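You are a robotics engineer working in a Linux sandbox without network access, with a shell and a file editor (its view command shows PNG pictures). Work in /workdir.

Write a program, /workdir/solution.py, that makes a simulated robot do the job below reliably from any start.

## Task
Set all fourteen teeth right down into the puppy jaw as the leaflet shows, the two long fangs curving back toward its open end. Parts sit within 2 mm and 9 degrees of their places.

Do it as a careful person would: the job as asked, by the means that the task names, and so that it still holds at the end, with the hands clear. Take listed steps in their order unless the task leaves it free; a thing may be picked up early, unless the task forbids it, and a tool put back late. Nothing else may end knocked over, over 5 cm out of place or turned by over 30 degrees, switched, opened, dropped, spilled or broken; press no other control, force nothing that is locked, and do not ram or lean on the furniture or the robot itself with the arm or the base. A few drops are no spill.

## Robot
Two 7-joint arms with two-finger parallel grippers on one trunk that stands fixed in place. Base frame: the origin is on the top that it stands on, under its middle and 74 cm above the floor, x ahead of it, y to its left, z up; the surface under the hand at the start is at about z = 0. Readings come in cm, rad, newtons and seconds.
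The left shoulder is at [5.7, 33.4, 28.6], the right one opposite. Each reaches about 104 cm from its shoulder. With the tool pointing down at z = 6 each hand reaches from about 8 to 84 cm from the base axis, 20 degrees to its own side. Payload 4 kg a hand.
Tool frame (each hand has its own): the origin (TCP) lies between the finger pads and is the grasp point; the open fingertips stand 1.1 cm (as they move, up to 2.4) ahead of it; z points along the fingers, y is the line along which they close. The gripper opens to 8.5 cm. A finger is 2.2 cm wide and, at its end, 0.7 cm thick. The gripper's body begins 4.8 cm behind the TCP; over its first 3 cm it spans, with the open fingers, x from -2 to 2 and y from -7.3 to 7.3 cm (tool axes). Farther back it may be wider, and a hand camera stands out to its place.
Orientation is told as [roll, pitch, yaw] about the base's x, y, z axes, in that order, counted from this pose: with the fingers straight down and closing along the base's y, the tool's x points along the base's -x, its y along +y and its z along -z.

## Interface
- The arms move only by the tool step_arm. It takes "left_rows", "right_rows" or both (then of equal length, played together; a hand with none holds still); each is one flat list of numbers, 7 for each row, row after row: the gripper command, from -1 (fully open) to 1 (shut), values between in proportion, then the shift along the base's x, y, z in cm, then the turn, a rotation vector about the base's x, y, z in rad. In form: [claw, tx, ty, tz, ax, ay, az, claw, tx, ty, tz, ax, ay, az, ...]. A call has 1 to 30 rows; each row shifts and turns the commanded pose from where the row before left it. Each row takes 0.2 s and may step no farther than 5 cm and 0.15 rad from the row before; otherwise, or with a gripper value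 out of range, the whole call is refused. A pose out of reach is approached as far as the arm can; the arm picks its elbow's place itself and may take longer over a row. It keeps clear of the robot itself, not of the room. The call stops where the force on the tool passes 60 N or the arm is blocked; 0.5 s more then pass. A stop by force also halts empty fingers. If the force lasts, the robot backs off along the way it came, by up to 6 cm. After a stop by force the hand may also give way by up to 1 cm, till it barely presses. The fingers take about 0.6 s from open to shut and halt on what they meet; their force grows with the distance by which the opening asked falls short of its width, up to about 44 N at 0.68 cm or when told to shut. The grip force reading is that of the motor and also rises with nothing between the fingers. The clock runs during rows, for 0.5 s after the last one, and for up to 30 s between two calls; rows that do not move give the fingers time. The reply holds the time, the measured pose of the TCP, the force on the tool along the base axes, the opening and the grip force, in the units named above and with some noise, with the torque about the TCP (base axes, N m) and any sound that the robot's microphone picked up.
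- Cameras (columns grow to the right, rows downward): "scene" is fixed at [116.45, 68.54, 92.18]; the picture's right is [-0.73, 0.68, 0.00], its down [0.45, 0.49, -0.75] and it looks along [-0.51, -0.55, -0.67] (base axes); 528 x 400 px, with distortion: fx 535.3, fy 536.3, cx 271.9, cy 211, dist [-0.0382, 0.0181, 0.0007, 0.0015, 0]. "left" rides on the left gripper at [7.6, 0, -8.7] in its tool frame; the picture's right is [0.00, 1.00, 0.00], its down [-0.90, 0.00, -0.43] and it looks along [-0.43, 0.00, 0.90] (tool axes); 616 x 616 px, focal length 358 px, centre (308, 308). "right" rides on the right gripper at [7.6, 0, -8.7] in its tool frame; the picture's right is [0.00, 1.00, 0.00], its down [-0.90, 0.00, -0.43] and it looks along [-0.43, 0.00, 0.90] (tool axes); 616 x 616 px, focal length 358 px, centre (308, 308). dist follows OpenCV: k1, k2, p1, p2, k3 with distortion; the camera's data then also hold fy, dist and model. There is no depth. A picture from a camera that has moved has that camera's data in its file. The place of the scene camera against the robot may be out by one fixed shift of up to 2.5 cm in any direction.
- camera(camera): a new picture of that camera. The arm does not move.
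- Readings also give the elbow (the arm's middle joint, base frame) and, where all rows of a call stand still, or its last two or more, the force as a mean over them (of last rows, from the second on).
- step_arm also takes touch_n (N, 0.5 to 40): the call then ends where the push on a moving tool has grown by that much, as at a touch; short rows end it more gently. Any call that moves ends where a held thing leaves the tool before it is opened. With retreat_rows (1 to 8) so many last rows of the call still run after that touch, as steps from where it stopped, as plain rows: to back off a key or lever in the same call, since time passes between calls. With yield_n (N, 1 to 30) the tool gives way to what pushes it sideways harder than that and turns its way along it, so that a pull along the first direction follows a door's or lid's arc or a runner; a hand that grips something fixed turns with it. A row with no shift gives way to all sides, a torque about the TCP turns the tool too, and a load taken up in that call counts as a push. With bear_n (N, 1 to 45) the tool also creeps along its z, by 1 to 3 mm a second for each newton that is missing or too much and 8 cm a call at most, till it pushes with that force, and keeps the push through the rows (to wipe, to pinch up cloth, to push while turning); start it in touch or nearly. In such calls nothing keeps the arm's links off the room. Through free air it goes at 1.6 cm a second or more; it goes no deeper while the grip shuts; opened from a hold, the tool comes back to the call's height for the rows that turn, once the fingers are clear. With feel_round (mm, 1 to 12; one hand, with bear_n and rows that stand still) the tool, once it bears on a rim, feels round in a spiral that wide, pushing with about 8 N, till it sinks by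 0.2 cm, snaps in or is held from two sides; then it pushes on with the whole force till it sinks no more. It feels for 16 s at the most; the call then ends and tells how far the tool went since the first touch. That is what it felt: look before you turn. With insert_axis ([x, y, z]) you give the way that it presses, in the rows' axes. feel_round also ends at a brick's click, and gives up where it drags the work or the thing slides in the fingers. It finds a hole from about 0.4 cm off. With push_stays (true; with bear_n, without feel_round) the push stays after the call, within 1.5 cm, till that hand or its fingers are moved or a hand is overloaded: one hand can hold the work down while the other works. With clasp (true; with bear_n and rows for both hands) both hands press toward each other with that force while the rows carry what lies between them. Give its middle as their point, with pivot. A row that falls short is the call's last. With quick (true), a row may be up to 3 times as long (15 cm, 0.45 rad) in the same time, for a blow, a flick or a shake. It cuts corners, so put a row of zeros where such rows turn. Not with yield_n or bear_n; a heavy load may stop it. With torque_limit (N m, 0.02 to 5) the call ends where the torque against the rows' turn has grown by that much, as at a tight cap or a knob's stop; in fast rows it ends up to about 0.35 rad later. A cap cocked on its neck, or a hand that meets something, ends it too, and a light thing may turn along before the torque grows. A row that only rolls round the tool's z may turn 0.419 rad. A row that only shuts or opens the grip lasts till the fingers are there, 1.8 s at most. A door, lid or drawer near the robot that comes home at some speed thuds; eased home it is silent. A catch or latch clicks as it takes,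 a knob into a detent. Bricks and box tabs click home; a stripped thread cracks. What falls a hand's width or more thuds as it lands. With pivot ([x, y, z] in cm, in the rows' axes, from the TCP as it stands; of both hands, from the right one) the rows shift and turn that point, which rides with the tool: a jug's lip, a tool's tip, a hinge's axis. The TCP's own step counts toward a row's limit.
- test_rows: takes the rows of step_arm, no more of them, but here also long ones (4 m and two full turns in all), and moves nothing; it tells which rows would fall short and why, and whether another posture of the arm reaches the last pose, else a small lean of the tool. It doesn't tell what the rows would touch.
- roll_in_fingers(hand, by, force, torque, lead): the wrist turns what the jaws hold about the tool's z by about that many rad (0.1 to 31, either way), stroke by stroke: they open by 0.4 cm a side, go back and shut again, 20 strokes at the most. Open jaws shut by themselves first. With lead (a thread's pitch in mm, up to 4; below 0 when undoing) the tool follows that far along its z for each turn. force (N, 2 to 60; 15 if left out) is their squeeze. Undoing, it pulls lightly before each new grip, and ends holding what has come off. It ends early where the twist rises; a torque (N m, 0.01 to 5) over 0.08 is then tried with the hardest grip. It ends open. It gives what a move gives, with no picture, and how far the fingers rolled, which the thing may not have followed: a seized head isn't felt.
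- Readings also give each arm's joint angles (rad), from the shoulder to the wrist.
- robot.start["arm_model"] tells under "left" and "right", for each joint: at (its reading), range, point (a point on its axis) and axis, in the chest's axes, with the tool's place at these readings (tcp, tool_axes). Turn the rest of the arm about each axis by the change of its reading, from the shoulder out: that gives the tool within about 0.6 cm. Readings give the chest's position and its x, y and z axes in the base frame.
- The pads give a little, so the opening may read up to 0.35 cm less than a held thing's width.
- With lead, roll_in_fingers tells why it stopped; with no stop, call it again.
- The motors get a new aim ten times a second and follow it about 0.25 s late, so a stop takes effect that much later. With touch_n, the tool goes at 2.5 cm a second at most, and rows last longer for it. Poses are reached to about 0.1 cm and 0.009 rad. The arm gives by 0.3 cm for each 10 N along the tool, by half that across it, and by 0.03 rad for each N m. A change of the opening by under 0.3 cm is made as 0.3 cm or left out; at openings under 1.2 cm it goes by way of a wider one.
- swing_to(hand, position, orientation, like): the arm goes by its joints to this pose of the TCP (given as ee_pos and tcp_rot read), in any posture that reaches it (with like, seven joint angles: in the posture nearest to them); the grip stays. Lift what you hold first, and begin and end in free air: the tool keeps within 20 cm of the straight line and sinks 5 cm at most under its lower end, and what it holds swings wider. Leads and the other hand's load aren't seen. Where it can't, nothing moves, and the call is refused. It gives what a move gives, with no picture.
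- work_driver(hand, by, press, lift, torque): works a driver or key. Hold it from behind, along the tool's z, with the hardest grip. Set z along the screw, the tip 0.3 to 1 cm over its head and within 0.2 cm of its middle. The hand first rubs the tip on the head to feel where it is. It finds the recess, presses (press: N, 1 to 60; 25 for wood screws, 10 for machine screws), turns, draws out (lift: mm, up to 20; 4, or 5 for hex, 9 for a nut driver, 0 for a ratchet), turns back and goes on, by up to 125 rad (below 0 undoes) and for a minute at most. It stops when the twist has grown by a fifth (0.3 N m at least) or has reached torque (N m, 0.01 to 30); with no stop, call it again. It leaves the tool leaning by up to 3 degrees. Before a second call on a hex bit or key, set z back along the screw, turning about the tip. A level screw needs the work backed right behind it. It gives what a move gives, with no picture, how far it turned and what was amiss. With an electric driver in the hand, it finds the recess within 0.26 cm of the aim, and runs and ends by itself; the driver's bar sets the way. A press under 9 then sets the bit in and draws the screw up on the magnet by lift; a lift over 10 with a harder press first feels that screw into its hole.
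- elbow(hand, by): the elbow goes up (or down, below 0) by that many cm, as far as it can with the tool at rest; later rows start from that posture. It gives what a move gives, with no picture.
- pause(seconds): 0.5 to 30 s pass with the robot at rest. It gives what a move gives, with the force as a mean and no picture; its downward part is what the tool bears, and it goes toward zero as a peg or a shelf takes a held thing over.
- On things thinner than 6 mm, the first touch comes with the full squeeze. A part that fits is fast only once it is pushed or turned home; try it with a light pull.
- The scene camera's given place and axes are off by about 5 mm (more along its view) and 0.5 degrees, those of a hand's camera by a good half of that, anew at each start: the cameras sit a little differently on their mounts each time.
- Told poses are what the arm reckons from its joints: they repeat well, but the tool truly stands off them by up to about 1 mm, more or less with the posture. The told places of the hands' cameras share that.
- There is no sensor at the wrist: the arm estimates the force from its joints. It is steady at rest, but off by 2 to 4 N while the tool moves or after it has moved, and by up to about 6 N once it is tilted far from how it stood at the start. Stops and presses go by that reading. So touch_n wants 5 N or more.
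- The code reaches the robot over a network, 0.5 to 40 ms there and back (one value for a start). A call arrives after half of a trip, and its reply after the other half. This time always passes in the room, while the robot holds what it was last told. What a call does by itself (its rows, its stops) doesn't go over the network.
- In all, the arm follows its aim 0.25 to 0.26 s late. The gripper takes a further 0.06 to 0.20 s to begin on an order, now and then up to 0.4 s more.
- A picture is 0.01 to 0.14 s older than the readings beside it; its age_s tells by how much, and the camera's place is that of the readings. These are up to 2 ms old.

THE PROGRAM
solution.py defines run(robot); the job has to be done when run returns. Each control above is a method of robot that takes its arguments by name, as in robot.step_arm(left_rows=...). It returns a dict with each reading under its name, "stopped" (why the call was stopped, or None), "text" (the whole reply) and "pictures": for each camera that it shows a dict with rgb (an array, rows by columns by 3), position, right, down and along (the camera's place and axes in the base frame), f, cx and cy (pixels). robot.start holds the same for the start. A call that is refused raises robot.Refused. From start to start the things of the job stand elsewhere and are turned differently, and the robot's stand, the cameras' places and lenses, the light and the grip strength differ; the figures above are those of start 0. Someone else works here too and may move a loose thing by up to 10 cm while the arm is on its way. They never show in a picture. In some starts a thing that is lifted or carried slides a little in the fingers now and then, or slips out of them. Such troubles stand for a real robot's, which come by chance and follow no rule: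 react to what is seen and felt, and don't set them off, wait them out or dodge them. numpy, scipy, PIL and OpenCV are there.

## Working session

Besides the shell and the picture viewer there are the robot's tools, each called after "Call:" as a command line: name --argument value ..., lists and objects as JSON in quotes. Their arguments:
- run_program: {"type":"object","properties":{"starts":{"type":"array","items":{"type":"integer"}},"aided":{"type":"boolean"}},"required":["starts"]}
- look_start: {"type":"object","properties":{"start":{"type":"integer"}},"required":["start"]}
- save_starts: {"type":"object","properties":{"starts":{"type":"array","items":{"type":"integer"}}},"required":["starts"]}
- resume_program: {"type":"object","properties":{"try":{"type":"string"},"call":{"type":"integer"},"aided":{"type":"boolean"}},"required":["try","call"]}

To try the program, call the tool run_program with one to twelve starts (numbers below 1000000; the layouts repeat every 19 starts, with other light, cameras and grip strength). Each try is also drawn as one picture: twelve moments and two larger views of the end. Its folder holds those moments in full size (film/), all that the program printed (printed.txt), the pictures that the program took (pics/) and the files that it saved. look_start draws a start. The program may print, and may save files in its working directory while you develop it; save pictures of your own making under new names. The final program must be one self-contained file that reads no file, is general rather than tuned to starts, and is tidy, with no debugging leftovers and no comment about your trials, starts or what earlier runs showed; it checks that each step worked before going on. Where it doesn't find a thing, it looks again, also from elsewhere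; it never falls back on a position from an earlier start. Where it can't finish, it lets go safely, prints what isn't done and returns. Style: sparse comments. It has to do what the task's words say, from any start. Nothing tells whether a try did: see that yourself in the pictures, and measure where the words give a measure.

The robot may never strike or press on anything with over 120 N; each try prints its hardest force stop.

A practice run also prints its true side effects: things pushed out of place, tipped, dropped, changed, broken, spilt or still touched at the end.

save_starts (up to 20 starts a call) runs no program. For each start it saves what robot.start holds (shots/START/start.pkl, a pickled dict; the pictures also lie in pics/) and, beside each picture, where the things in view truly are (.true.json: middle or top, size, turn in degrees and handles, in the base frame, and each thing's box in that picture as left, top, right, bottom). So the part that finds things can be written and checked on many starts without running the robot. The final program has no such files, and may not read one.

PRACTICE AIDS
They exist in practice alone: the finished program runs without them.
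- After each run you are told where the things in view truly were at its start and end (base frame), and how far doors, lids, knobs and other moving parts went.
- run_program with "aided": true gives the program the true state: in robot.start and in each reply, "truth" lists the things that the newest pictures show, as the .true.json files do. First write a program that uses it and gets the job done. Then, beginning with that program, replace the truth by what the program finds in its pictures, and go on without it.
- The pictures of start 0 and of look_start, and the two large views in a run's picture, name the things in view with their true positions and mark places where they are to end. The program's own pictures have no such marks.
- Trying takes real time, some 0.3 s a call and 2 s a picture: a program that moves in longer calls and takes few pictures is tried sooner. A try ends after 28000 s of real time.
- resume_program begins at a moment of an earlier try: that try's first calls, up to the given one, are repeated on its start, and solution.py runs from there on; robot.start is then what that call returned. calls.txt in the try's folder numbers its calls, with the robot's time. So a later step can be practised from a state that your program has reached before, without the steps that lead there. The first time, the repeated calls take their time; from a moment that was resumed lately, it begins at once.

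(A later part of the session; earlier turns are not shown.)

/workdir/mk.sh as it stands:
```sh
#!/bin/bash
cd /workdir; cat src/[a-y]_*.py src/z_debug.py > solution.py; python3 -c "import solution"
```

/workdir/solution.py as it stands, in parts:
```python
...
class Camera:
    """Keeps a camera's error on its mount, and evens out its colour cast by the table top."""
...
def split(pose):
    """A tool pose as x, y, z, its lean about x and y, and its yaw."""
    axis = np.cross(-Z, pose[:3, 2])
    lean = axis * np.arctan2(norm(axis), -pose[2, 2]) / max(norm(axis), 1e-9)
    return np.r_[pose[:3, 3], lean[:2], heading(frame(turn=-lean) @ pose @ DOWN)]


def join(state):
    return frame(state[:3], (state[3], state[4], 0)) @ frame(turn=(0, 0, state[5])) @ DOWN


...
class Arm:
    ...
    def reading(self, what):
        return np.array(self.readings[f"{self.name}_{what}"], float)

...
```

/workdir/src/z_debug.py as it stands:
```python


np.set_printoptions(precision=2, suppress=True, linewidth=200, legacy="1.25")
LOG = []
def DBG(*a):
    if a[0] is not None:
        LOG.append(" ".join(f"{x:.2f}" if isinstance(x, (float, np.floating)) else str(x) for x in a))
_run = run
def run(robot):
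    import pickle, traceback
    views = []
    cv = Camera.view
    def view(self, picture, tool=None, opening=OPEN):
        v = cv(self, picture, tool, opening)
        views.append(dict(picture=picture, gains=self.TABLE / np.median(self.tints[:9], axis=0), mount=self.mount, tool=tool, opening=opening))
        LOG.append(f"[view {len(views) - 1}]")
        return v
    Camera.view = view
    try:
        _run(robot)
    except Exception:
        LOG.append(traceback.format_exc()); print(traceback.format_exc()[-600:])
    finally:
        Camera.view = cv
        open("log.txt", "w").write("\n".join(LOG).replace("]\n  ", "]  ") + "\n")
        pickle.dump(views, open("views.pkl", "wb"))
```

```bash
cd /workdir; cat src/c_arm.py src/d_job.py
```

```text
# ---------------------------------------------------------------- the arms


class Trouble(Exception):
    """A step did not work."""


def split(pose):
    """A tool pose as x, y, z, its lean about x and y, and its yaw."""
    axis = np.cross(-Z, pose[:3, 2])
    lean = axis * np.arctan2(norm(axis), -pose[2, 2]) / max(norm(axis), 1e-9)
    return np.r_[pose[:3, 3], lean[:2], heading(frame(turn=-lean) @ pose @ DOWN)]


def join(state):
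    return frame(state[:3], (state[3], state[4], 0)) @ frame(turn=(0, 0, state[5])) @ DOWN


def at_height(pose, z):
    return shifted(pose, Z * (z - pose[2, 3]))


class Arm:
    HIGH = 35.0   # above the leaflet

    def __init__(self, robot, readings, name):
        self.robot, self.readings, self.name = robot, readings, name
        self.camera = Camera()
        self.camera.view(robot.start["pictures"][name])
        self.calibrated = False
        self.parked = False
        self.asked = OPEN
        model = robot.start["arm_model"][name]
        points = np.array(model["point"]) + robot.start["chest position"]
        self.shoulder = np.r_[points[0, :2], points[1, 2]]
        self.hand_length = norm(np.subtract(model["tcp"], model["point"][5]))
        self.length = norm(points[3] - points[1]) + norm(points[5] - points[3])
        self.roll_sign = np.sign(model["axis"][6][2])
        self.free_yaw = split(self.pose)[5] - self.roll - self.bearing(self.pose)

    def reading(self, what):
        return np.array(self.readings[f"{self.name}_{what}"], float)

    @property
    def pose(self):
        turn = Rotation.from_euler("xyz", self.reading("tcp_rot")).as_rotvec()
        return frame(self.reading("ee_pos"), turn) @ DOWN

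    @property
    def opening(self):
        return float(self.reading("gripper_width"))

    @property
    def roll(self):
        return self.roll_sign * self.reading("joint angles")[6]

    def wrist(self, pose):
        return apply(pose, (0, 0, -self.hand_length)) - self.shoulder

    def bearing(self, pose):
        wrist = self.wrist(pose)
        return np.arctan2(wrist[1], wrist[0])

    def wind(self, pose):
        """About how far the last joint stands from its middle at this pose."""
        return wrap(split(pose)[5] - self.free_yaw - self.bearing(pose))

    def reaches(self, pose):
        wrist = self.wrist(pose)
        return norm(wrist) < self.length - 1.2 and norm(wrist[:2]) > 26 and abs(self.wind(pose)) < 2.75

    def state(self, pose, roll=0.0):
        state = split(pose)
        middle = self.free_yaw + self.bearing(pose) + roll
        state[5] = middle + wrap(state[5] - middle)
        return state

    def rows(self, goals, pace=4.5, rows_a_leg=None):
        claw = 1 - 2 * self.asked / OPEN
        rows, state = [], self.state(self.pose, self.roll)
        for goal in goals:
            change = self.state(goal) - state
            count = max(norm(change[:3]) / pace, (norm(change[3:5]) + abs(change[5])) / 0.14, 0.01)
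            count = rows_a_leg or int(np.ceil(count))
            shares = np.ones(count) if rows_a_leg or pace < 1 else np.r_[0.4, np.ones(count), 0.3]
            for share in shares / shares.sum():
                before, state = state, state + change * share
                rows.append([claw, *(state - before)[:3], *turn_between(join(before), join(state))])
        return rows

    def play(self, rows, **options):
        for first in range(0, len(rows), 30):
            flat = [float(value) for row in rows[first:first + 30] for value in row]
            self.readings.update(self.robot.step_arm(**{f"{self.name}_rows": flat}, **options))
            if self.readings["stopped"]:
                return self.readings["stopped"]
        return None

    def can_follow(self, goals):
        rows = self.rows(goals, rows_a_leg=min(3, 30 // len(goals)))
        try:
            reply = self.robot.test_rows(**{f"{self.name}_rows": [float(v) for row in rows for v in row]})
        except self.robot.Refused as e:
            DBG("test refused", e)
            return False
        DBG(None if "short" not in reply["text"] else reply["text"])
        return "short" not in reply["text"]

    def move(self, *goals, pace=4.5):
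        stopped = self.play(self.rows(goals, pace))
        if stopped or norm(self.pose[:3, 3] - goals[-1][:3, 3]) > 0.8:
            raise Trouble(f"the {self.name} arm did not get there: {stopped or 'out of reach'}")

    def settle(self, goal):
        """Take out the last tenths of a millimetre."""
        for _ in range(3):
            DBG("   settle", goal[:3, 3] - self.pose[:3, 3], turn_between(self.pose, goal) * 100)
            if gap(self.pose, goal) < 0.035 and norm(turn_between(self.pose, goal)) < 0.006:
                break
            self.move(goal, pace=0.9)

    def feel(self, goal, force, pace=0.3):
        """Move until the push has grown by force; tells whether it did."""
        return bool(self.play(self.rows([goal], pace), touch_n=force))

    def grip(self, opening):
        self.asked = opening
        self.play([[1 - 2 * opening / OPEN, 0, 0, 0, 0, 0, 0]] * 2)

    def gate(self, pose):
        """A pose above the leaflet's height, as nearly over this one as the arm gets."""
        state = split(pose)
        state[2:5] = self.HIGH, 0, 0
        out = state[:2] - self.shoulder[:2]
        state[:2] = self.shoulder[:2] + out * np.clip(norm(out), 26, 56) / norm(out)
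        return join(state)

    def route(self, goal, over):
        """Up, across at the height over, and down; from the parking place by way of the gate."""
        here = self.pose
        if self.parked:
            return [self.gate(goal), at_height(goal, max(over, goal[2, 3])), goal]
        return [at_height(here, max(over, here[2, 3])), at_height(goal, max(over, goal[2, 3])), goal]

    def travel(self, goal, over):
        legs, last = [], self.pose
        for pose in self.route(goal, over):
            if norm(pose - last) > 0.05:
                legs.append(pose)
                last = pose
        self.parked = False
        self.move(*legs or [goal])

    def park(self):
        if self.parked:
            return
        here = self.pose
        state = self.state(here, self.roll)
        state[:5] = *(self.shoulder[:2] + (30, 19 * np.sign(self.shoulder[1]))), self.HIGH, 0, 0
        state[5] -= self.wind(join(state)) - np.clip(self.roll, -1.8, 1.8)
        self.move(at_height(here, max(here[2, 3], 13)), self.gate(here), join(state))
        self.parked = True

    def look(self):
        picture = self.robot.camera(camera=self.name)["pictures"][self.name]
        return self.camera.view(picture, self.pose, self.opening)

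    def viewpoints(self, target, distance, yaw):
        """Poses whose camera looks at the target, upright first and then leaning ever farther out."""
        out = np.append(target[:2] - self.shoulder[:2], 0)
        for lean in np.radians((0, 10, -10, 20, 30)):
            pose = frame(turn=np.cross(out, Z) / norm(out) * lean) @ level(0, 0, 0, yaw) @ DOWN
            pose[:3, 3] = target - apply(pose, CAMERA_AT + distance * CAMERA_ALONG)
            if self.reaches(pose) and pose[2, 3] > 12:
                yield pose


CAMERA_AT = np.array([7.6, 0, -8.7])
CAMERA_ALONG = np.array([-0.432, 0, 0.902])

# ---------------------------------------------------------------- the job

SPARE = 1.6      # opening beyond a tooth's width when the fingers go round it
LET_GO = 0.7     # and when they let go of it
CARRY = 8.8      # height of a carried root's tip


@dataclass(eq=False)
class Plan:
    arm: Arm
    tooth: Tooth
    grasp: np.ndarray   # the tool in the tooth's frame
    socket: Socket
    flip: np.ndarray


def grasps(kind):
    """Ways to hold a standing tooth by its crown, each with a cost."""
    offsets = (0, 0.45, -0.45) if kind is INCISOR else (0,)
    for side, degrees, offset in product((0, np.pi), (0, 7, 14, 20, 26, 32, 38), offsets):
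        for lean in {np.radians(degrees), -np.radians(degrees)}:
            tool = level(0, 0, 0, side + kind.close_along * np.pi / 2) @ DOWN @ frame(turn=Y * lean)
            corners = apply(tool, [(offset - 0.95, 0, 0), (offset + 0.95, 0, 0)])
            lift = kind.root[2] + 0.28 - corners[:, 2].min()
            yield (shifted(tool, Z * lift) @ frame((offset, 0, -tip_ahead(kind.width))),
                   degrees / 3 + abs(offset))


class Job:
    def __init__(self, robot):
        self.robot = robot
        readings = dict(robot.start)
        self.arms = [Arm(robot, readings, name) for name in ("left", "right")]
        self.scene = Camera()
        self.jaw = None
        self.trays = []
        self.loose = []
        self.filled = {}

    # ---- looking

    def use(self, arm):
        for other in self.arms:
            if other is not arm:
                other.park()

    def nearest_first(self, point):
        return sorted(self.arms, key=lambda arm: abs(norm(point[:2] - arm.shoulder[:2]) - 45))

    def look_at(self, arm, target, distance, yaws):
        self.use(arm)
        for yaw in yaws:
            for pose in arm.viewpoints(target, distance, yaw):
                if arm.can_follow(arm.route(pose, 15)):
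                    arm.travel(pose, 15)
                    return arm.look()
        return None

    def scene_view(self):
        return self.scene.view(self.robot.camera(camera="scene")["pictures"]["scene"])

    @property
    def seated(self):
        return [Tooth(socket.kind, self.jaw @ socket.seat @ flip) for socket, flip in self.filled.items()]

    @property
    def empty(self):
        return [socket for socket in SOCKETS if socket not in self.filled]

    def calibrate(self, arm):
        """Fit the hand camera's mount to the rims, seen from four sides."""
        arm.asked = OPEN if arm.asked > 0 else 0
        marks, jaw = [], None
        for wind, distance in ((-1.9, 28), (-0.65, 22), (0.65, 27), (1.9, 22)):
            target = np.append(self.jaw[:2, 3], GUM_TOP)
            out = target - arm.shoulder
            yaw = arm.free_yaw + np.arctan2(out[1], out[0]) + wind * (1 if arm.name == "left" else -1)
            view = self.look_at(arm, target, distance, (yaw, yaw - 0.3 * wind))
            jaw = view and outline_jaw(view, target, 12)
            if jaw is not None:
                self.jaw = jaw
                marks.append(rim_marks(view, jaw, self.empty, 0.4, covered_by(view, self.seated)))
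        marks = [m for m in marks if len(m.points) >= 8]
        fit = fit_mount(marks, self.jaw) if len(marks) >= 3 else None
        DBG("calibrate", arm.name, [len(m.points) // 2 for m in marks], fit and (fit[0][:3, 3], turn_between(np.eye(4), fit[0]) * 100, fit[1][:3, 3], np.degrees(heading(fit[1]))))
        if fit is None:
            raise Trouble("the jaw's rims could not be measured")
        arm.camera.mount, self.jaw = fit
        arm.calibrated = True

    def survey(self, tray):
        for arm in self.nearest_first(tray[:3, 3]):
            if not arm.calibrated:
                continue
            views = []
            for turn in (np.pi / 4, 3 * np.pi / 4):
                yaws = sorted(heading(tray) + turn + np.array([0, np.pi]),
                              key=lambda yaw: abs(arm.wind(level(*tray[:3, 3], yaw) @ DOWN)))
                view = self.look_at(arm, tray[:3, 3], 29, yaws)
                views += [view] if view else []
            if views:
                tray = spot_tray(views, [self.jaw], tray[:2, 3], 12)
                self.trays.append(tray)
                self.loose += teeth_on_tray(views, tray)
                return

    def measure_jaw(self, view, held=None):
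        covered = covered_by(view, self.seated + ([held] if held else []))
        rims = rim_marks(view, self.jaw, self.empty, 0.3, covered)
        marks = [rims]
        for socket, tooth in zip(self.filled, self.seated):
            others = [t for t in self.seated if gap(t.pose, tooth.pose) > 0.1] + ([held] if held else [])
            edge = outline_marks(view, tooth, 3, covered_by(view, others))[0]
            edge.points, edge.spread = apply(inverse(self.jaw) @ tooth.pose, edge.points), 2.0
            marks.append(edge)
        about = frame(apply(self.jaw, np.vstack([m.points for m in marks] + [np.zeros(3)]).mean(0)))
        jaw = solve_pose(level(*self.jaw[:2, 3], GUM_TOP, heading(self.jaw)),
                         (0.3, 0.3, 0.05, 0.001, 0.001, 0.01), about, marks)
        DBG("  jaw", len(rims.points) // 2, jaw[:3, 3], np.degrees(heading(jaw)), abs(rims.misses(jaw)).max(initial=0))
        self.jaw = jaw

    # ---- planning

    def hover(self, plan, grasp):
        """Over the socket, drawn back so that the camera sees past the root."""
        tool = self.jaw @ plan.socket.seat @ plan.flip @ grasp
        back = tool[:3, 0] * (-1.2, -1.2, 0)
        return shifted(tool, back + Z * (CARRY - GUM_TOP + plan.socket.kind.root[2]))

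    def is_clear(self, tool, opening, wider, teeth, least):
        points = np.vstack([t.points for t in teeth if gap(t.pose, tool) < 22] + [np.zeros((0, 3))])
        boxes = hand_boxes(opening, wider)
        return all(clearance(shifted(tool, Z * up), boxes, points) > least for up in (0, 0.8, 2))

    def open_sockets(self, kind):
        """Incisors go in side by side, so that each has a free side for the fingers."""
        sockets = [socket for socket in self.empty if socket.kind is kind]
        done = [socket for socket in self.filled if socket.kind is kind]
        if kind is INCISOR and done:
            return [s for s in sockets if any(abs(s.x - d.x) < 2 for d in done)]
        return sockets

    def choose(self, kind):
        options = []
        flips = [level(0, 0, 0, yaw) for yaw in ((0, np.pi) if kind.two_way else (0,))]
        for arm, tooth, (grasp, cost) in product(self.arms, self.loose, list(grasps(kind))):
            take = tooth.pose @ grasp
            if tooth.kind is not kind or not arm.calibrated:
                continue
            if not (arm.reaches(take) and arm.reaches(shifted(take, Z * (CARRY - TRAY_FLOOR)))):
                continue
            for socket, flip in product(self.open_sockets(kind), flips):
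                plan = Plan(arm, tooth, grasp, socket, flip)
                put = self.hover(plan, grasp)
                if arm.reaches(put):
                    winds = arm.wind(take), arm.wind(put)
                    stretch = max(norm(arm.wrist(take)), norm(arm.wrist(put)))
                    options.append((cost + gap(take, put) / 20 + 0.7 * abs(winds[0] - winds[1]) + arm.parked
                                    + 0.3 * (winds[0] ** 2 + winds[1] ** 2) + max(stretch - 62, 0) / 5, plan))
        tried = 0
        for _, plan in sorted(options, key=lambda option: option[0]):
            take = plan.tooth.pose @ plan.grasp
            put = self.jaw @ plan.socket.seat @ plan.flip @ plan.grasp
            others = [tooth for tooth in self.loose if tooth is not plan.tooth]
            if not (self.is_clear(take, kind.width, SPARE / 2, others, 0.3)
                    and self.is_clear(put, kind.width, LET_GO / 2, self.seated, 0.12)):
                continue
            self.use(plan.arm)
            above = shifted(take, Z * (CARRY - TRAY_FLOOR))
            if plan.arm.can_follow(plan.arm.route(above, 13) + [take, above, self.hover(plan, plan.grasp), put]):
                return plan
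            tried += 1
            if tried > 25:
                break
        return None

    # ---- one tooth

    def pick(self, plan):
        """Take the tooth; gives its pose in the tool's frame."""
        arm, kind = plan.arm, plan.tooth.kind
        arm.asked = kind.width + SPARE
        take = plan.tooth.pose @ plan.grasp
        arm.travel(shifted(take, Z * (CARRY - TRAY_FLOOR)), 13)
        view = arm.look()
        tooth = slid_on_level(view, plan.tooth, best_shift(view, plan.tooth, 8)[0])
        tooth = fit_tooth([view], tooth, STANDING_PLAY)
        share = agreement(view, tooth)
        DBG("  tooth", tooth.pose[:3, 3], tooth.pose[:3, 3] - plan.tooth.pose[:3, 3], np.degrees(heading(tooth.pose)), share)
        if (share or 0) < 0.6:
            raise Trouble(f"the {kind.name} is not where it was")
        pose = level(*tooth.pose[:3, 3], heading(tooth.pose))
        take = pose @ plan.grasp
        arm.move(shifted(take, Z * (kind.top - kind.root[2] + 0.3)))
        if arm.feel(take, 8, pace=0.5):
            raise Trouble("the fingers met something")
        arm.settle(take)
        held = inverse(arm.pose) @ pose
        arm.grip(0)
        DBG("  grip", arm.opening, arm.reading("wrist_force"))
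        if abs(arm.opening - kind.width) > 0.2:
            raise Trouble(f"the {kind.name} is not in the fingers")
        self.loose.remove(plan.tooth)
        arm.move(shifted(arm.pose, Z * 1.8), pace=0.9)
        return held

    def measure_held(self, view, kind, held):
        tool = view.tool
        about = tool @ frame((0, 0, 2.0))
        tooth = Tooth(kind, tool @ held, sunk=False)
        shift, merit = best_shift(view, tooth, 5)
        start = slid_on_level(view, tooth, shift)
        fit = fit_tooth([view], start, (0.15, 0.1, 0.04, 0.04, 0.02, 0.02), about, tooth.pose)
        free = fit_tooth([view], fit, (0.5, 0.1, 0.5, 0.04, 0.2, 0.02), about, tooth.pose)
        for f in (fit, free):
            DBG("  held", (inverse(tool) @ f.pose)[:3, 3], (inverse(tool) @ f.pose - held)[:3, 3], turn_between(held, inverse(tool) @ f.pose) * 57.3, agreement(view, f), shift, merit)
        return fit

    def insert(self, plan, held):
        arm, kind = plan.arm, plan.socket.kind
        hover = self.hover(plan, plan.grasp)
        arm.travel(hover, hover[2, 3])
        DBG("  carried", arm.opening)
        view = arm.look()
        tooth = self.measure_held(view, kind, held)
        self.measure_jaw(view, tooth)
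        held = inverse(view.tool) @ tooth.pose
        put = self.jaw @ plan.socket.seat @ plan.flip @ inverse(held)
        mouth = shifted(put, Z * (kind.root[2] + 0.3))
        arm.move(at_height(put, hover[2, 3] - 1), mouth)
        arm.settle(mouth)
        touched = arm.feel(shifted(put, -0.4 * Z), 7)
        DBG("  in", touched, arm.pose[:3, 3] - put[:3, 3], arm.reading("wrist_force"), arm.opening)
        short = arm.pose[2, 3] - put[2, 3]
        if short > 0.15:
            touched = arm.feel(shifted(put, -0.8 * Z), 15)
            DBG("  in2", touched, arm.pose[:3, 3] - put[:3, 3], arm.reading("wrist_force"), arm.opening)
        arm.grip(kind.width + LET_GO)
        arm.move(at_height(arm.pose, hover[2, 3]), pace=2.5)
        view = arm.look()
        self.measure_jaw(view)
        seat = Tooth(kind, self.jaw @ plan.socket.seat @ plan.flip)
        fit = fit_tooth([view], seat, (0.02, 0.02, 0.5, 0.01, 0.01, 0.01))
        DBG("  seated", fit.pose[:3, 3] - seat.pose[:3, 3], agreement(view, fit, covered_by(view, self.seated)))
        self.filled[plan.socket] = plan.flip

    def work(self):
        for arm in self.arms:
            arm.park()
        scene = self.scene_view()
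        self.jaw = spot_jaw([scene])
        first = spot_tray([scene], [self.jaw])
        trays = [first, spot_tray([scene], [self.jaw, first])]
        for arm in self.arms:
            if norm(self.jaw[:2, 3] - arm.shoulder[:2]) < 68:
                self.calibrate(arm)
        for tray in trays:
            self.survey(tray)
        for kind in KINDS:
            while self.open_sockets(kind):
                plan = self.choose(kind)
                if plan is None:
                    raise Trouble(f"no {kind.name} in reach")
                DBG(kind.name, plan.arm.name, plan.socket.x, split(plan.tooth.pose @ plan.grasp), plan.arm.readings["t"])
                self.insert(plan, self.pick(plan))


def run(robot):
    job = Job(robot)
    try:
        job.work()
    except Trouble as trouble:
        print(trouble)
    for arm in job.arms:
        arm.park()
```

```bash
cd /workdir; cat runs/007_start0/log.txt | cut -c1-250; cat runs/007_start0/calls.txt | cut -c1-200 | tail -30
```

```text
[view 0]
[view 1]
[view 2]
[view 3]
[view 4]
[view 5]
[view 6]
calibrate left [14, 13, 14, 13] (array([-0.26, -0.07,  0.22]), array([ 0.07, -0.12, -0.03]), array([48.75,  6.34,  4.4 ]), 85.12886045219686)
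[view 7]
[view 8]
[view 9]
[view 10]
calibrate right [14, 11, 13, 14] (array([-0.03, -0.22,  0.2 ]), array([ 0.52, -0.24,  0.01]), array([48.84,  6.4 ,  4.4 ]), 85.20978696883209)
[view 11]
[view 12]
tray incisor [56.68 25.37] [0.91, 0.43, 0.43]
tray medium cheek tooth [56.31 31.36] [0.92, 0.74, 0.56]
tray fang [55.94 37.36] [0.95, 0.78, 0.52]
tray incisor [48.81 30.89] [0.84, 0.47, 0.33]
tray small cheek tooth [41.69 24.41] [0.85, 0.71, 0.53]
tray large cheek tooth [48.42 36.89] [0.94, 0.63, 0.55]
tray incisor [40.96 36.41] [0.9, 0.46, 0.41]
[view 13]
[view 14]
tray small cheek tooth [ 53.75 -24.44] [0.95, 0.58, 0.52]
tray incisor [ 53.49 -18.42] [0.89, 0.42, 0.35]
tray incisor [ 46.26 -24.74] [0.84, 0.51, 0.39]
tray large cheek tooth [ 45.98 -18.74] [0.92, 0.65, 0.59]
tray medium cheek tooth [ 45.73 -12.73] [0.89, 0.66, 0.62]
tray fang [ 38.51 -19.06] [0.9, 0.85, 0.56]
tray incisor [ 38.27 -13.04] [0.86, 0.45, 0.42]
large cheek tooth right -6.80 [ 45.98 -18.73   4.94  -0.     0.    -1.53] 72.90
[view 15]  tooth [ 45.97 -18.72   0.66] [-0.01  0.02  0.  ] 92.45 0.97
19 34.4 s camera
20 34.7 s test_rows
21 37.6 s step_arm
22 37.6 s camera
23 37.9 s test_rows
24 40.8 s step_arm
25 40.9 s camera
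26 41.2 s test_rows
27 43.9 s step_arm
28 43.9 s camera
29 50.6 s step_arm
30 50.6 s test_rows
31 56.7 s step_arm
32 56.8 s camera
33 56.8 s test_rows
34 60.1 s step_arm
35 60.2 s camera
36 64.8 s step_arm
37 64.8 s test_rows
38 69.5 s step_arm
39 69.5 s camera
40 69.6 s test_rows
41 72.9 s step_arm
42 72.9 s camera
43 73.7 s test_rows
44 75.8 s step_arm
45 75.8 s camera
46 77.4 s step_arm
47 79.5 s step_arm
48 84.9 s step_arm
```

```bash
cd /workdir; sed -i 's/side + kind.close_along \* np.pi \/ 2/side + (1 - kind.close_along) * np.pi \/ 2/' src/d_job.py
python3 - <<'E'
s=open('src/z_debug.py').read()
s=s.replace("    Camera.view = view\n","""    Camera.view = view
    play = Arm.play
    def logged(self, rows, **options):
        r = play(self, rows, **options)
        TRACE.append(f"{len(LOG)} t={self.readings['t']:.1f} {self.name} n={len(rows)} {options or ''} {split(self.pose)} F={self.reading('wrist_force')} w={self.opening:.2f} el={self.reading('elbow')} {r or ''}")
        if r and not options or 'sound' in self.readings['text'].lower() or 'heard' in self.readings['text'].lower():
            LOG.append('!! ' + str(r) + ' | ' + ' '.join(l for l in self.readings['text'].splitlines() if 'sound' in l.lower() or 'heard' in l.lower()))
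        return r
    Arm.play = logged
""").replace("LOG = []","LOG = []\nTRACE = []").replace("        Camera.view = cv\n","        Camera.view = cv\n        Arm.play = play\n        open('trace.txt', 'w').write('\\n'.join(TRACE) + '\\n')\n")
open('src/z_debug.py','w').write(s)
E
./mk.sh; grep -n "close_along" solution.py
```

```text
112:    close_along: int   # the axis that the fingers close along
885:            tool = level(0, 0, 0, side + (1 - kind.close_along) * np.pi / 2) @ DOWN @ frame(turn=Y * lean)
```

Call:
run_program --starts '[0]'

```text
start 0: the program ran to its end; ended at 398 s after 299 calls; force stops 0; side effects: none; picture: runs/008_start0/film.png
truly, at the start (base frame, cm): puppy jaw middle [48.8, 6.3, 2.2], turned 85.0 degrees; incisor tooth middle [46.1, -24.8, 2.6], turned 92.0 degrees; incisor tooth middle [38.1, -13.1, 2.6], turned 92.0 degrees; incisor tooth middle [53.3, -18.5, 2.6], turned 92.0 degrees; canine tooth middle [38.2, -19.1, 4.1], turned 92.0 degrees; small cheek tooth middle [53.6, -24.5, 2.6], turned 92.0 degrees; medium cheek tooth middle [45.6, -12.8, 2.8], turned 92.0 degrees; large cheek tooth middle [45.8, -18.8, 2.9], turned 92.0 degrees; incisor tooth middle [56.7, 25.3, 2.6], turned 93.0 degrees; incisor tooth middle [48.8, 30.8, 2.6], turned 93.0 degrees; incisor tooth middle [41.0, 36.4, 2.6], turned 93.0 degrees; canine tooth middle [55.8, 37.3, 4.1], turned 93.0 degrees; small cheek tooth middle [41.7, 24.4, 2.6], turned 93.0 degrees; medium cheek tooth middle [56.3, 31.3, 2.8], turned 93.0 degrees; large cheek tooth middle [48.4, 36.8, 2.9], turned 93.0 degrees; puppy jaw parts tray middle [45.8, -18.8, 0.8], turned 92.0 degrees
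truly, at the end (base frame, cm): puppy jaw middle [48.8, 6.3, 2.2], turned 85.0 degrees; incisor tooth middle [58.2, 9.3, 4.7], turned 84.0 degrees; incisor tooth middle [57.6, 1.5, 4.7], turned 85.0 degrees; incisor tooth middle [58.2, 3.1, 4.7], turned 85.0 degrees; canine tooth middle [54.7, 0.1, 5.8], turned 85.0 degrees; small cheek tooth middle [50.3, 0.6, 4.7], turned 85.0 degrees; medium cheek tooth middle [46.3, 0.3, 4.9], turned 84.0 degrees; large cheek tooth middle [41.3, 0.1, 5.0], turned 85.0 degrees; incisor tooth middle [58.6, 4.6, 4.7], turned 85.0 degrees; incisor tooth middle [58.8, 6.2, 4.7], turned 85.0 degrees; incisor tooth middle [58.6, 7.7, 4.7], turned 85.0 degrees; canine tooth middle [55.7, 11.2, 5.8], turned 85.0 degrees; small cheek tooth middle [51.3, 11.6, 4.7], turned 85.0 degrees; medium cheek tooth middle [47.3, 12.5, 4.9], turned 86.0 degrees; large cheek tooth middle [42.5, 13.6, 5.0], turned 85.0 degrees; teal t-shirt middle [46.6, -54.6, 4.6], its own corners (two of the hem, then the upper outer ends) [[50.9, -44.8, 0.2], [49.0, -48.0, 0.1], [42.6, -45.0, 3.0], [44.1, -45.0, 0.4]], the middle of its top edge [44.5, -60.5, 7.9], 13% lying open
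```

```bash
cd /workdir; tail -n +30 runs/008_start0/log.txt | cut -c1-170 | head -90; cat runs/008_start0/printed.txt
```

```text
tray fang [ 38.51 -19.07] [0.89, 0.87, 0.58]
tray incisor [ 38.27 -13.05] [0.83, 0.45, 0.38]
large cheek tooth right -6.80 [ 45.98 -18.75   4.92  -0.     0.    -3.09] 71.30
[view 15]  tooth [ 46.03 -18.7    0.64] [0.05 0.05 0.01] 92.51 1.00
   settle [-0.01  0.06 -0.11] [ 0.32 -0.49  0.33]   settle [0.03 0.01 0.03] [-0.21  0.19 -0.47]  grip 1.68 [-0.6  0.6  0.6]  carried 1.68
[view 16]  held [ 0.22 -0.1   4.3 ] [ 0.2  -0.1   0.05] [-0.35  2.31 -0.04] 0.74 [-2.5  -3.75] 0.45
  held [ 0.19 -0.08  4.45] [ 0.17 -0.07  0.2 ] [-0.67  3.89 -0.39] 0.86 [-2.5  -3.75] 0.45
  jaw 3 [48.81  6.49  4.39] 85.37 0.04
   settle [0.01 0.04 0.02] [0.31 0.11 0.39]   settle [0.   0.04 0.05] [0.31 0.11 0.39]   settle [ 0.05 -0.01 -0.02] [-0.24 -0.55 -0.49]  in True [0.09 0.02 0.21] [0.8 0.9
  in2 True [ 0.08 -0.    0.14] [-0.3  1.3  0.3] 1.68
[view 17]  jaw 4 [48.8   6.47  4.36] 85.32 0.77
  seated [-0.01 -0.04  0.07] 0.87
large cheek tooth left 6.80 [48.45 36.86  4.98 -0.    0.   -3.07] 99.40
[view 18]  tooth [48.4  36.88  0.71] [-0.03  0.02  0.01] 93.72 1.00
   settle [ 0.02 -0.07  0.  ] [-0.2  -0.01 -0.06]   settle [-0.06 -0.01  0.  ] [ 0.37  0.53 -0.16]   settle [ 0.06 -0.   -0.01] [-0.3  -0.02 -0.16]  grip 1.68 [ 1.4 -1.1 
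[view 19]  held [ 0.17 -0.09  4.29] [ 0.17 -0.03  0.03] [-0.39 -0.27  2.23] 0.61 [ 0.   -3.75] 0.37
  held [ 0.12 -0.11  4.41] [ 0.11 -0.05  0.16] [ 0.04 -0.09  2.51] 0.63 [ 0.   -3.75] 0.37
  jaw 2 [48.75  6.37  4.4 ] 84.96 0.07
   settle [-0.04 -0.07 -0.02] [-0.03 -0.3  -0.18]   settle [-0.04  0.01 -0.03] [-0.22 -0.19 -0.18]   settle [-0.05 -0.01  0.02] [ 0.41  0.58 -0.18]  in True [ 0.01 -0.01 
  in2 True [0.09 0.02 1.86] [4.3 0.3 1.5] 1.68
[view 20]  jaw 3 [48.73  6.35  4.4 ] 84.88 0.11
  seated [-0.01 -0.04  0.04] 0.93
medium cheek tooth left 6.10 [56.31 31.33  5.   -0.   -0.   -3.07] 122.90
[view 21]  tooth [56.31 31.34  0.73] [0.   0.02 0.01] 93.88 1.00
   settle [-0.02  0.05 -0.07] [-0.23  0.39  0.31]   settle [ 0.07 -0.04 -0.  ] [-0.14 -0.91  0.32]   settle [-0.11 -0.06 -0.01] [ 0.51 -0.07  0.31]  grip 1.47 [ 2.6 -1.1 
[view 22]  held [-0.06 -0.04  4.33] [-0.02 -0.03  0.04] [-0.04 -0.04  0.49] 0.78 [0. 0.] 0.38
  held [-0.11 -0.04  4.41] [-0.07 -0.02  0.12] [0.08 0.07 0.23] 0.79 [0. 0.] 0.38
  jaw 5 [48.75  6.35  4.4 ] 85.03 0.09
   settle [-0.05 -0.06  0.08] [0.1  0.22 0.62]   settle [ 0.04  0.01 -0.03] [ 0.1   0.22 -0.18]   settle [ 0.04  0.01 -0.02] [-0.55 -0.43 -0.28]  in True [-0.04 -0.    0.
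[view 23]  jaw 7 [48.74  6.36  4.39] 85.03 4.82
  seated [-0.01 -0.02  0.08] 0.88
medium cheek tooth left -6.10 [ 45.72 -12.74   4.91   0.     0.    -3.09] 144.60
[view 24]  tooth [ 45.66 -12.72   0.64] [-0.06  0.01  0.01] 92.15 0.95
   settle [-0.02  0.02 -0.03] [ 0.21 -0.29  0.29]  grip 1.47 [ 1.4 -0.3  1.9]  carried 1.47
[view 25]  held [-0.05  0.    4.33] [-0.04  0.03  0.02] [-1.24 -0.18 -0.48] 0.81 [0.   1.25] 0.39
  held [-0.06  0.    4.36] [-0.06  0.03  0.05] [-1.18 -0.13 -0.47] 0.80 [0.   1.25] 0.39
  jaw 4 [48.75  6.35  4.43] 85.06 0.19
   settle [-0.06 -0.05  0.02] [ 0.08 -0.46 -0.51]   settle [0.04 0.04 0.03] [-0.56  0.2   0.39]   settle [0.01 0.02 0.03] [ 0.08 -0.46  0.19]  in False [-0.03 -0.   -0.07
[view 26]  jaw 6 [48.75  6.34  4.43] 85.07 4.60
  seated [ 0.   -0.01 -0.06] 0.87
small cheek tooth left 5.50 [41.7  24.42  4.98 -0.   -0.   -3.07] 163.20
[view 27]  tooth [41.68 24.46  0.7 ] [-0.02  0.04  0.01] 93.82 0.99
   settle [-0.02 -0.04 -0.01] [ 0.02 -0.3  -0.1 ]   settle [-0.03 -0.03 -0.05] [ 0.02 -0.3  -0.1 ]   settle [0.03 0.07 0.07] [ 0.02 -0.3  -0.1 ]  grip 1.36 [ 2.   0.7 -0.
[view 28]  held [-0.    0.01  4.32] [ 0.05 -0.02  0.  ] [-0.86  0.13 -0.22] 0.80 [-1.25  0.  ] 0.45
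  held [-0.01  0.01  4.33] [ 0.05 -0.02  0.01] [-0.94  0.21 -0.33] 0.76 [-1.25  0.  ] 0.45
  jaw 10 [48.75  6.35  4.41] 85.05 0.09
   settle [ 0.02 -0.02  0.01] [-0.48  0.08 -0.17]  in True [-0.    0.   -0.04] [ 0.3  0.5 -0.1] 1.36
[view 29]  jaw 9 [48.73  6.37  4.39] 85.03 0.09
  seated [0.   0.01 0.04] 0.86
small cheek tooth right -5.50 [ 53.75 -24.43   4.95  -0.    -0.    -3.09] 188.80
[view 30]  tooth [ 53.72 -24.4    0.68] [-0.03  0.04  0.01] 92.74 0.99
   settle [ 0.04 -0.05 -0.06] [ 0.01 -0.2   0.02]   settle [-0.07  0.07  0.  ] [-0.52  0.48  0.12]   settle [0.03 0.01 0.05] [0.68 0.53 0.03]  grip 1.36 [ 0.   2.8 -0.9] 
[view 31]  held [ 0.12 -0.03  4.27] [ 0.05 -0.06  0.05] [-0.58 -0.67  0.23] 0.80 [-1.25 -1.25] 0.47
  held [ 0.04 -0.01  4.42] [-0.03 -0.05  0.2 ] [-1.52 -0.04 -0.26] 0.86 [-1.25 -1.25] 0.47
  jaw 9 [48.78  6.4   4.37] 85.40 0.13
   settle [0.01 0.12 0.08] [-0.24 -0.51  0.5 ]   settle [-0.06 -0.09 -0.04] [0.32 0.15 0.5 ]   settle [ 0.04  0.01 -0.02] [ 0.32  0.15 -0.3 ]  in True [ 0.04 -0.    0.1 ]
[view 32]  jaw 9 [48.78  6.4   4.38] 85.38 3.49
  seated [ 0.   -0.    0.09] 0.86
incisor right -3.90 [ 38.28 -13.06   4.94   0.     0.    -1.52] 212.10
[view 33]  tooth [ 38.23 -12.95   0.66] [-0.04  0.11 -0.  ] 92.96 0.97
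   settle [-0.   -0.02 -0.06] [-0.2  -0.01 -0.22]  grip 1.19 [-0.3  1.7 -0.1]  carried 1.19
[view 34]  held [-0.   -0.01  4.38] [ 0.02 -0.01  0.03] [ 0.52 -0.68 -0.3 ] 0.89 [ 0.  -2.5] 0.27
  held [-0.09 -0.01  4.56] [-0.07 -0.    0.21] [ 0.48  0.31 -0.37] 0.89 [ 0.  -2.5] 0.27
  jaw 8 [48.75  6.35  4.37] 85.30 0.15
   settle [-0.   -0.04 -0.04] [-0.53  0.01  0.22]   settle [0.08 0.06 0.02] [-0.53  0.01  0.22]   settle [-0.08 -0.01 -0.02] [0.03 0.67 0.23]  in False [ 0.04 -0.02 -0.03
[view 35]  jaw 7 [48.77  6.38  4.37] 85.35 0.40
  seated [ 0.01 -0.01  0.09] 0.92
incisor right -2.34 [ 53.46 -17.97   4.94  -0.    -0.    -1.52] 234.30
[view 36]  tooth [ 53.45 -18.41   0.67] [-0.03  0.02  0.  ] 92.82 0.97
   settle [-0.03 -0.01 -0.09] [ 0.02 -0.5   0.04]  grip 1.19 [-0.8  2.7 -0.2]  carried 1.19
[view 37]  held [-0.43 -0.05  4.39] [ 0.03 -0.04  0.03] [ 0.33 -0.22  0.32] 0.74 [ 0.   -1.25] 0.30
  held [-0.54 -0.05  4.6 ] [-0.09 -0.04  0.24] [0.14 0.86 0.23] 0.87 [ 0.   -1.25] 0.30
  jaw 6 [48.73  6.36  4.36] 85.32 0.12
   settle [0.09 0.01 0.05] [ 0.15 -0.1   0.57]   settle [-0.08  0.03 -0.05] [ 0.15 -0.1  -0.33]   settle [ 0.01 -0.07 -0.02] [ 0.15 -0.1  -0.33]  in False [-0.07 -0.03 -0
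[view 38]  jaw 6 [48.8   6.35  4.36] 85.29 3.04
  seated [-0.01 -0.01  0.08] 0.92
incisor left -0.78 [56.63 25.78  4.96  0.   -0.    1.64] 260.60
[view 39]  tooth [56.66 25.33  0.69] [-0. -0.  0.] 93.84 0.95
   settle [-0.06 -0.01 -0.01] [0.05 0.71 0.28]   settle [ 0.02 -0.01  0.02] [ 0.22 -0.29 -0.42]  grip 1.19 [ 1.9 -0.8 -0.6]  carried 1.19
[view 40]  held [ 0.43 -0.07  4.29] [-0.02 -0.04  0.04] [-0.07 -0.72 -0.77] 0.78 [-1.25  0.  ] 0.53
  held [ 0.33 -0.07  4.52] [-0.12 -0.04  0.26] [-0.03  0.36 -0.64] 0.80 [-1.25  0.  ] 0.53
  jaw 2 [48.77  6.34  4.41] 85.13 0.11
   settle [-0.03  0.    0.03] [-0.48 -0.01  0.05]  in True [ 0.03 -0.01 -0.01] [-0.4 -1.7  2.3] 1.19
[view 41]  jaw 4 [48.75  6.32  4.42] 85.07 0.15
  seated [0.   0.   0.08] 0.82
incisor left 0.78 [48.79 31.32  4.96 -0.    0.    1.64] 282.30
[view 42]  tooth [48.81 30.89  0.69] [0.   0.02 0.  ] 93.82 0.97
   settle [-0.03  0.01  0.01] [-0.19 -0.21  0.04]  grip 1.19 [ 0.4 -0.2  0.3]  carried 1.19
[view 43]  held [ 0.37 -0.01  4.3 ] [-0.07 -0.03  0.03] [-0.96 -0.98 -0.34] 0.83 [-1.25  1.25] 0.48
  held [ 0.3  -0.01  4.47] [-0.14 -0.03  0.2 ] [-1.   -0.02 -0.36] 0.86 [-1.25  1.25] 0.48
```

View /workdir/runs/008_start0/film.png

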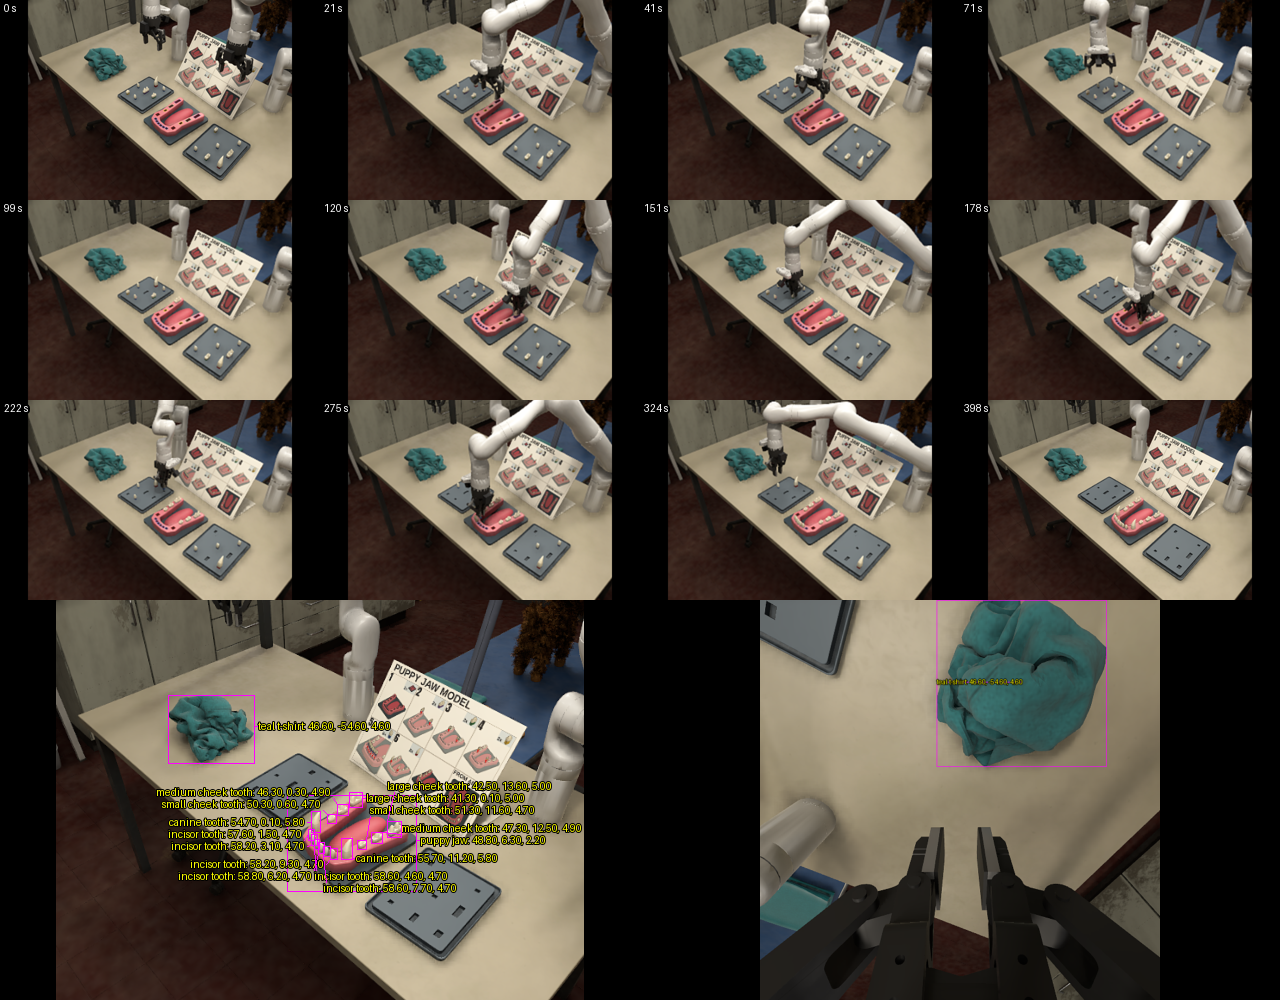

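```bash
cd /workdir; grep -o "  in.*" runs/008_start0/log.txt | cut -c1-150; echo; grep -n "touch_n" runs/008_start0/trace.txt | cut -c1-200 | head -12; grep "!!" runs/008_start0/log.txt; tail -22 runs/008_start0/log.txt | grep -v settle | cut -c1-150
```

```text
  in True [0.09 0.02 0.21] [0.8 0.9 0. ] 1.68
  in2 True [ 0.08 -0.    0.14] [-0.3  1.3  0.3] 1.68
  in True [ 0.01 -0.01  1.91] [ 5.2  0.6 -0.3] 1.68
  in2 True [0.09 0.02 1.86] [4.3 0.3 1.5] 1.68
  in True [-0.04 -0.    0.  ] [ 1.8 -0.5  0.9] 1.47
  in False [-0.03 -0.   -0.07] [-1.2  2.6  4.9] 1.47
  in True [-0.    0.   -0.04] [ 0.3  0.5 -0.1] 1.36
  in True [ 0.04 -0.    0.1 ] [-0.6  2.1  0.5] 1.36
  in False [ 0.04 -0.02 -0.03] [-1.   3.8  5.9] 1.19
  in False [-0.07 -0.03 -0.06] [-0.4  1.4  4.2] 1.19
  in True [ 0.03 -0.01 -0.01] [-0.4 -1.7  2.3] 1.19
  in False [ 0.02  0.01 -0.07] [ 1.6 -0.6  5. ] 1.19
  in False [ 0.01  0.01 -0.09] [ 1.2 -0.1  3.8] 1.19
  in True [-0.01  0.02 -0.08] [1.3 0.4 1.8] 1.19
  in True [-0.   -0.03 -0.  ] [ 2.3 -0.1  0.6] 1.85
  in False [-0.03 -0.03 -0.03] [-0.4  2.5  4.5] 1.85

20:34 t=77.5 right n=7 {'touch_n': 8} [ 46.04 -18.76   5.03  -0.     0.    -3.1 ] F=[-1.1 -0.1  0.4] w=3.33 el=[ 29.3  -22.99  62.11] 
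29:45 t=89.5 right n=8 {'touch_n': 7} [41.51  0.14  7.3   0.01  0.04  3.06] F=[0.8 0.9 0. ] w=1.68 el=[ 25.29 -13.7   60.59] stopped in row 8 (right hand): the force on the tool changed by as much as 
30:46 t=91.1 right n=4 {'touch_n': 15} [41.5   0.12  7.23  0.01  0.03  3.06] F=[-0.3  1.3  0.3] w=1.68 el=[ 25.21 -13.7   60.59] stopped in row 4 (right hand): the force on the tool changed by as much
36:53 t=106.5 left n=7 {'touch_n': 8} [48.38 36.95  4.99  0.    0.   -3.08] F=[ 2.1 -0.4  0.6] w=3.25 el=[31.49 32.49 62.1 ] 
47:65 t=119.0 left n=8 {'touch_n': 7} [42.39 13.61  9.    0.01 -0.01  3.09] F=[ 5.2  0.6 -0.3] w=1.68 el=[23.91 20.7  64.6 ] stopped in row 3 (left hand): the force on the tool changed by as much as w
48:66 t=120.5 left n=10 {'touch_n': 15} [42.47 13.64  8.95  0.01 -0.01  3.1 ] F=[4.3 0.3 1.5] w=1.68 el=[24.2  20.69 64.51] stopped in row 5 (left hand): the force on the tool changed by as much as wa
53:73 t=128.4 left n=6 {'touch_n': 8} [56.33 31.29  5.08  0.   -0.   -3.08] F=[ 2.2 -0.6  1.2] w=3.08 el=[34.8 29.3 59. ] 
64:85 t=142.0 left n=8 {'touch_n': 7} [47.37 12.53  7.13  0.   -0.01  3.07] F=[ 1.8 -0.5  0.9] w=1.47 el=[28.02 19.69 61.9 ] stopped in row 8 (left hand): the force on the tool changed by as much as w
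69:92 t=150.1 left n=6 {'touch_n': 8} [ 45.68 -12.74   4.95  -0.     0.    -3.11] F=[1.4 1.6 0.1] w=3.04 el=[26.89  5.81 52.9 ] 
76:102 t=160.2 left n=8 {'touch_n': 7} [46.34  0.35  7.08  0.02 -0.    3.04] F=[-1.2  2.6  4.9] w=1.47 el=[27.02 13.1  59.08] 
81:109 t=169.4 left n=5 {'touch_n': 8} [41.7  24.5   4.99 -0.    0.   -3.07] F=[ 2.8  1.3 -0.3] w=2.97 el=[27.7  26.   63.99] 
89:119 t=181.0 left n=8 {'touch_n': 7} [51.29 11.6   7.09  0.02 -0.01  3.05] F=[ 0.3  0.5 -0.1] w=1.36 el=[30.01 18.9  60.09] stopped in row 8 (left hand): the force on the tool changed by as much as 
  jaw 1 [48.76  6.33  4.42] 85.06 0.06
[view 50]  jaw 2 [48.77  6.32  4.4 ] 85.08 0.20
  seated [-0.02  0.   -0.04] 0.89
fang left 5.60 [55.91 37.31  5.37  0.   -0.01 -3.07] 344.50
[view 51]  tooth [56.02 37.37  0.69] [0.07 0.06 0.01] 93.99 0.97
[view 52]  held [-0.13 -0.02  4.68] [-0.09  0.    0.  ] [-0.06 -0.5   0.26] 0.88 [0.  2.5] 0.53
  held [-0.14 -0.02  4.69] [-0.09  0.    0.01] [-0.07 -0.52  0.21] 0.90 [0.  2.5] 0.53
  jaw 2 [48.75  6.35  4.38] 85.06 0.11
[view 53]  jaw 1 [48.75  6.33  4.37] 85.07 0.08
  seated [0.02 0.   0.03] 0.79
fang left -5.60 [ 38.48 -19.07   5.31  -0.    -0.01  -3.09] 369.40
[view 54]  tooth [ 38.43 -19.01   0.62] [-0.08  0.06  0.01] 92.96 0.97
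[view 55]  held [-0.02 -0.    4.77] [-0.06 -0.04  0.01] [ 0.01 -0.02  0.17] 0.86 [-1.25  2.5 ] 0.55
  held [-0.02 -0.    4.78] [-0.06 -0.04  0.02] [-0.    0.08  0.13] 0.86 [-1.25  2.5 ] 0.55
  jaw 1 [48.76  6.34  4.38] 85.10 0.13
[view 56]  jaw 0 [48.75  6.32  4.4 ] 85.00 0.00
  seated [0.   0.01 0.08] 0.73
```

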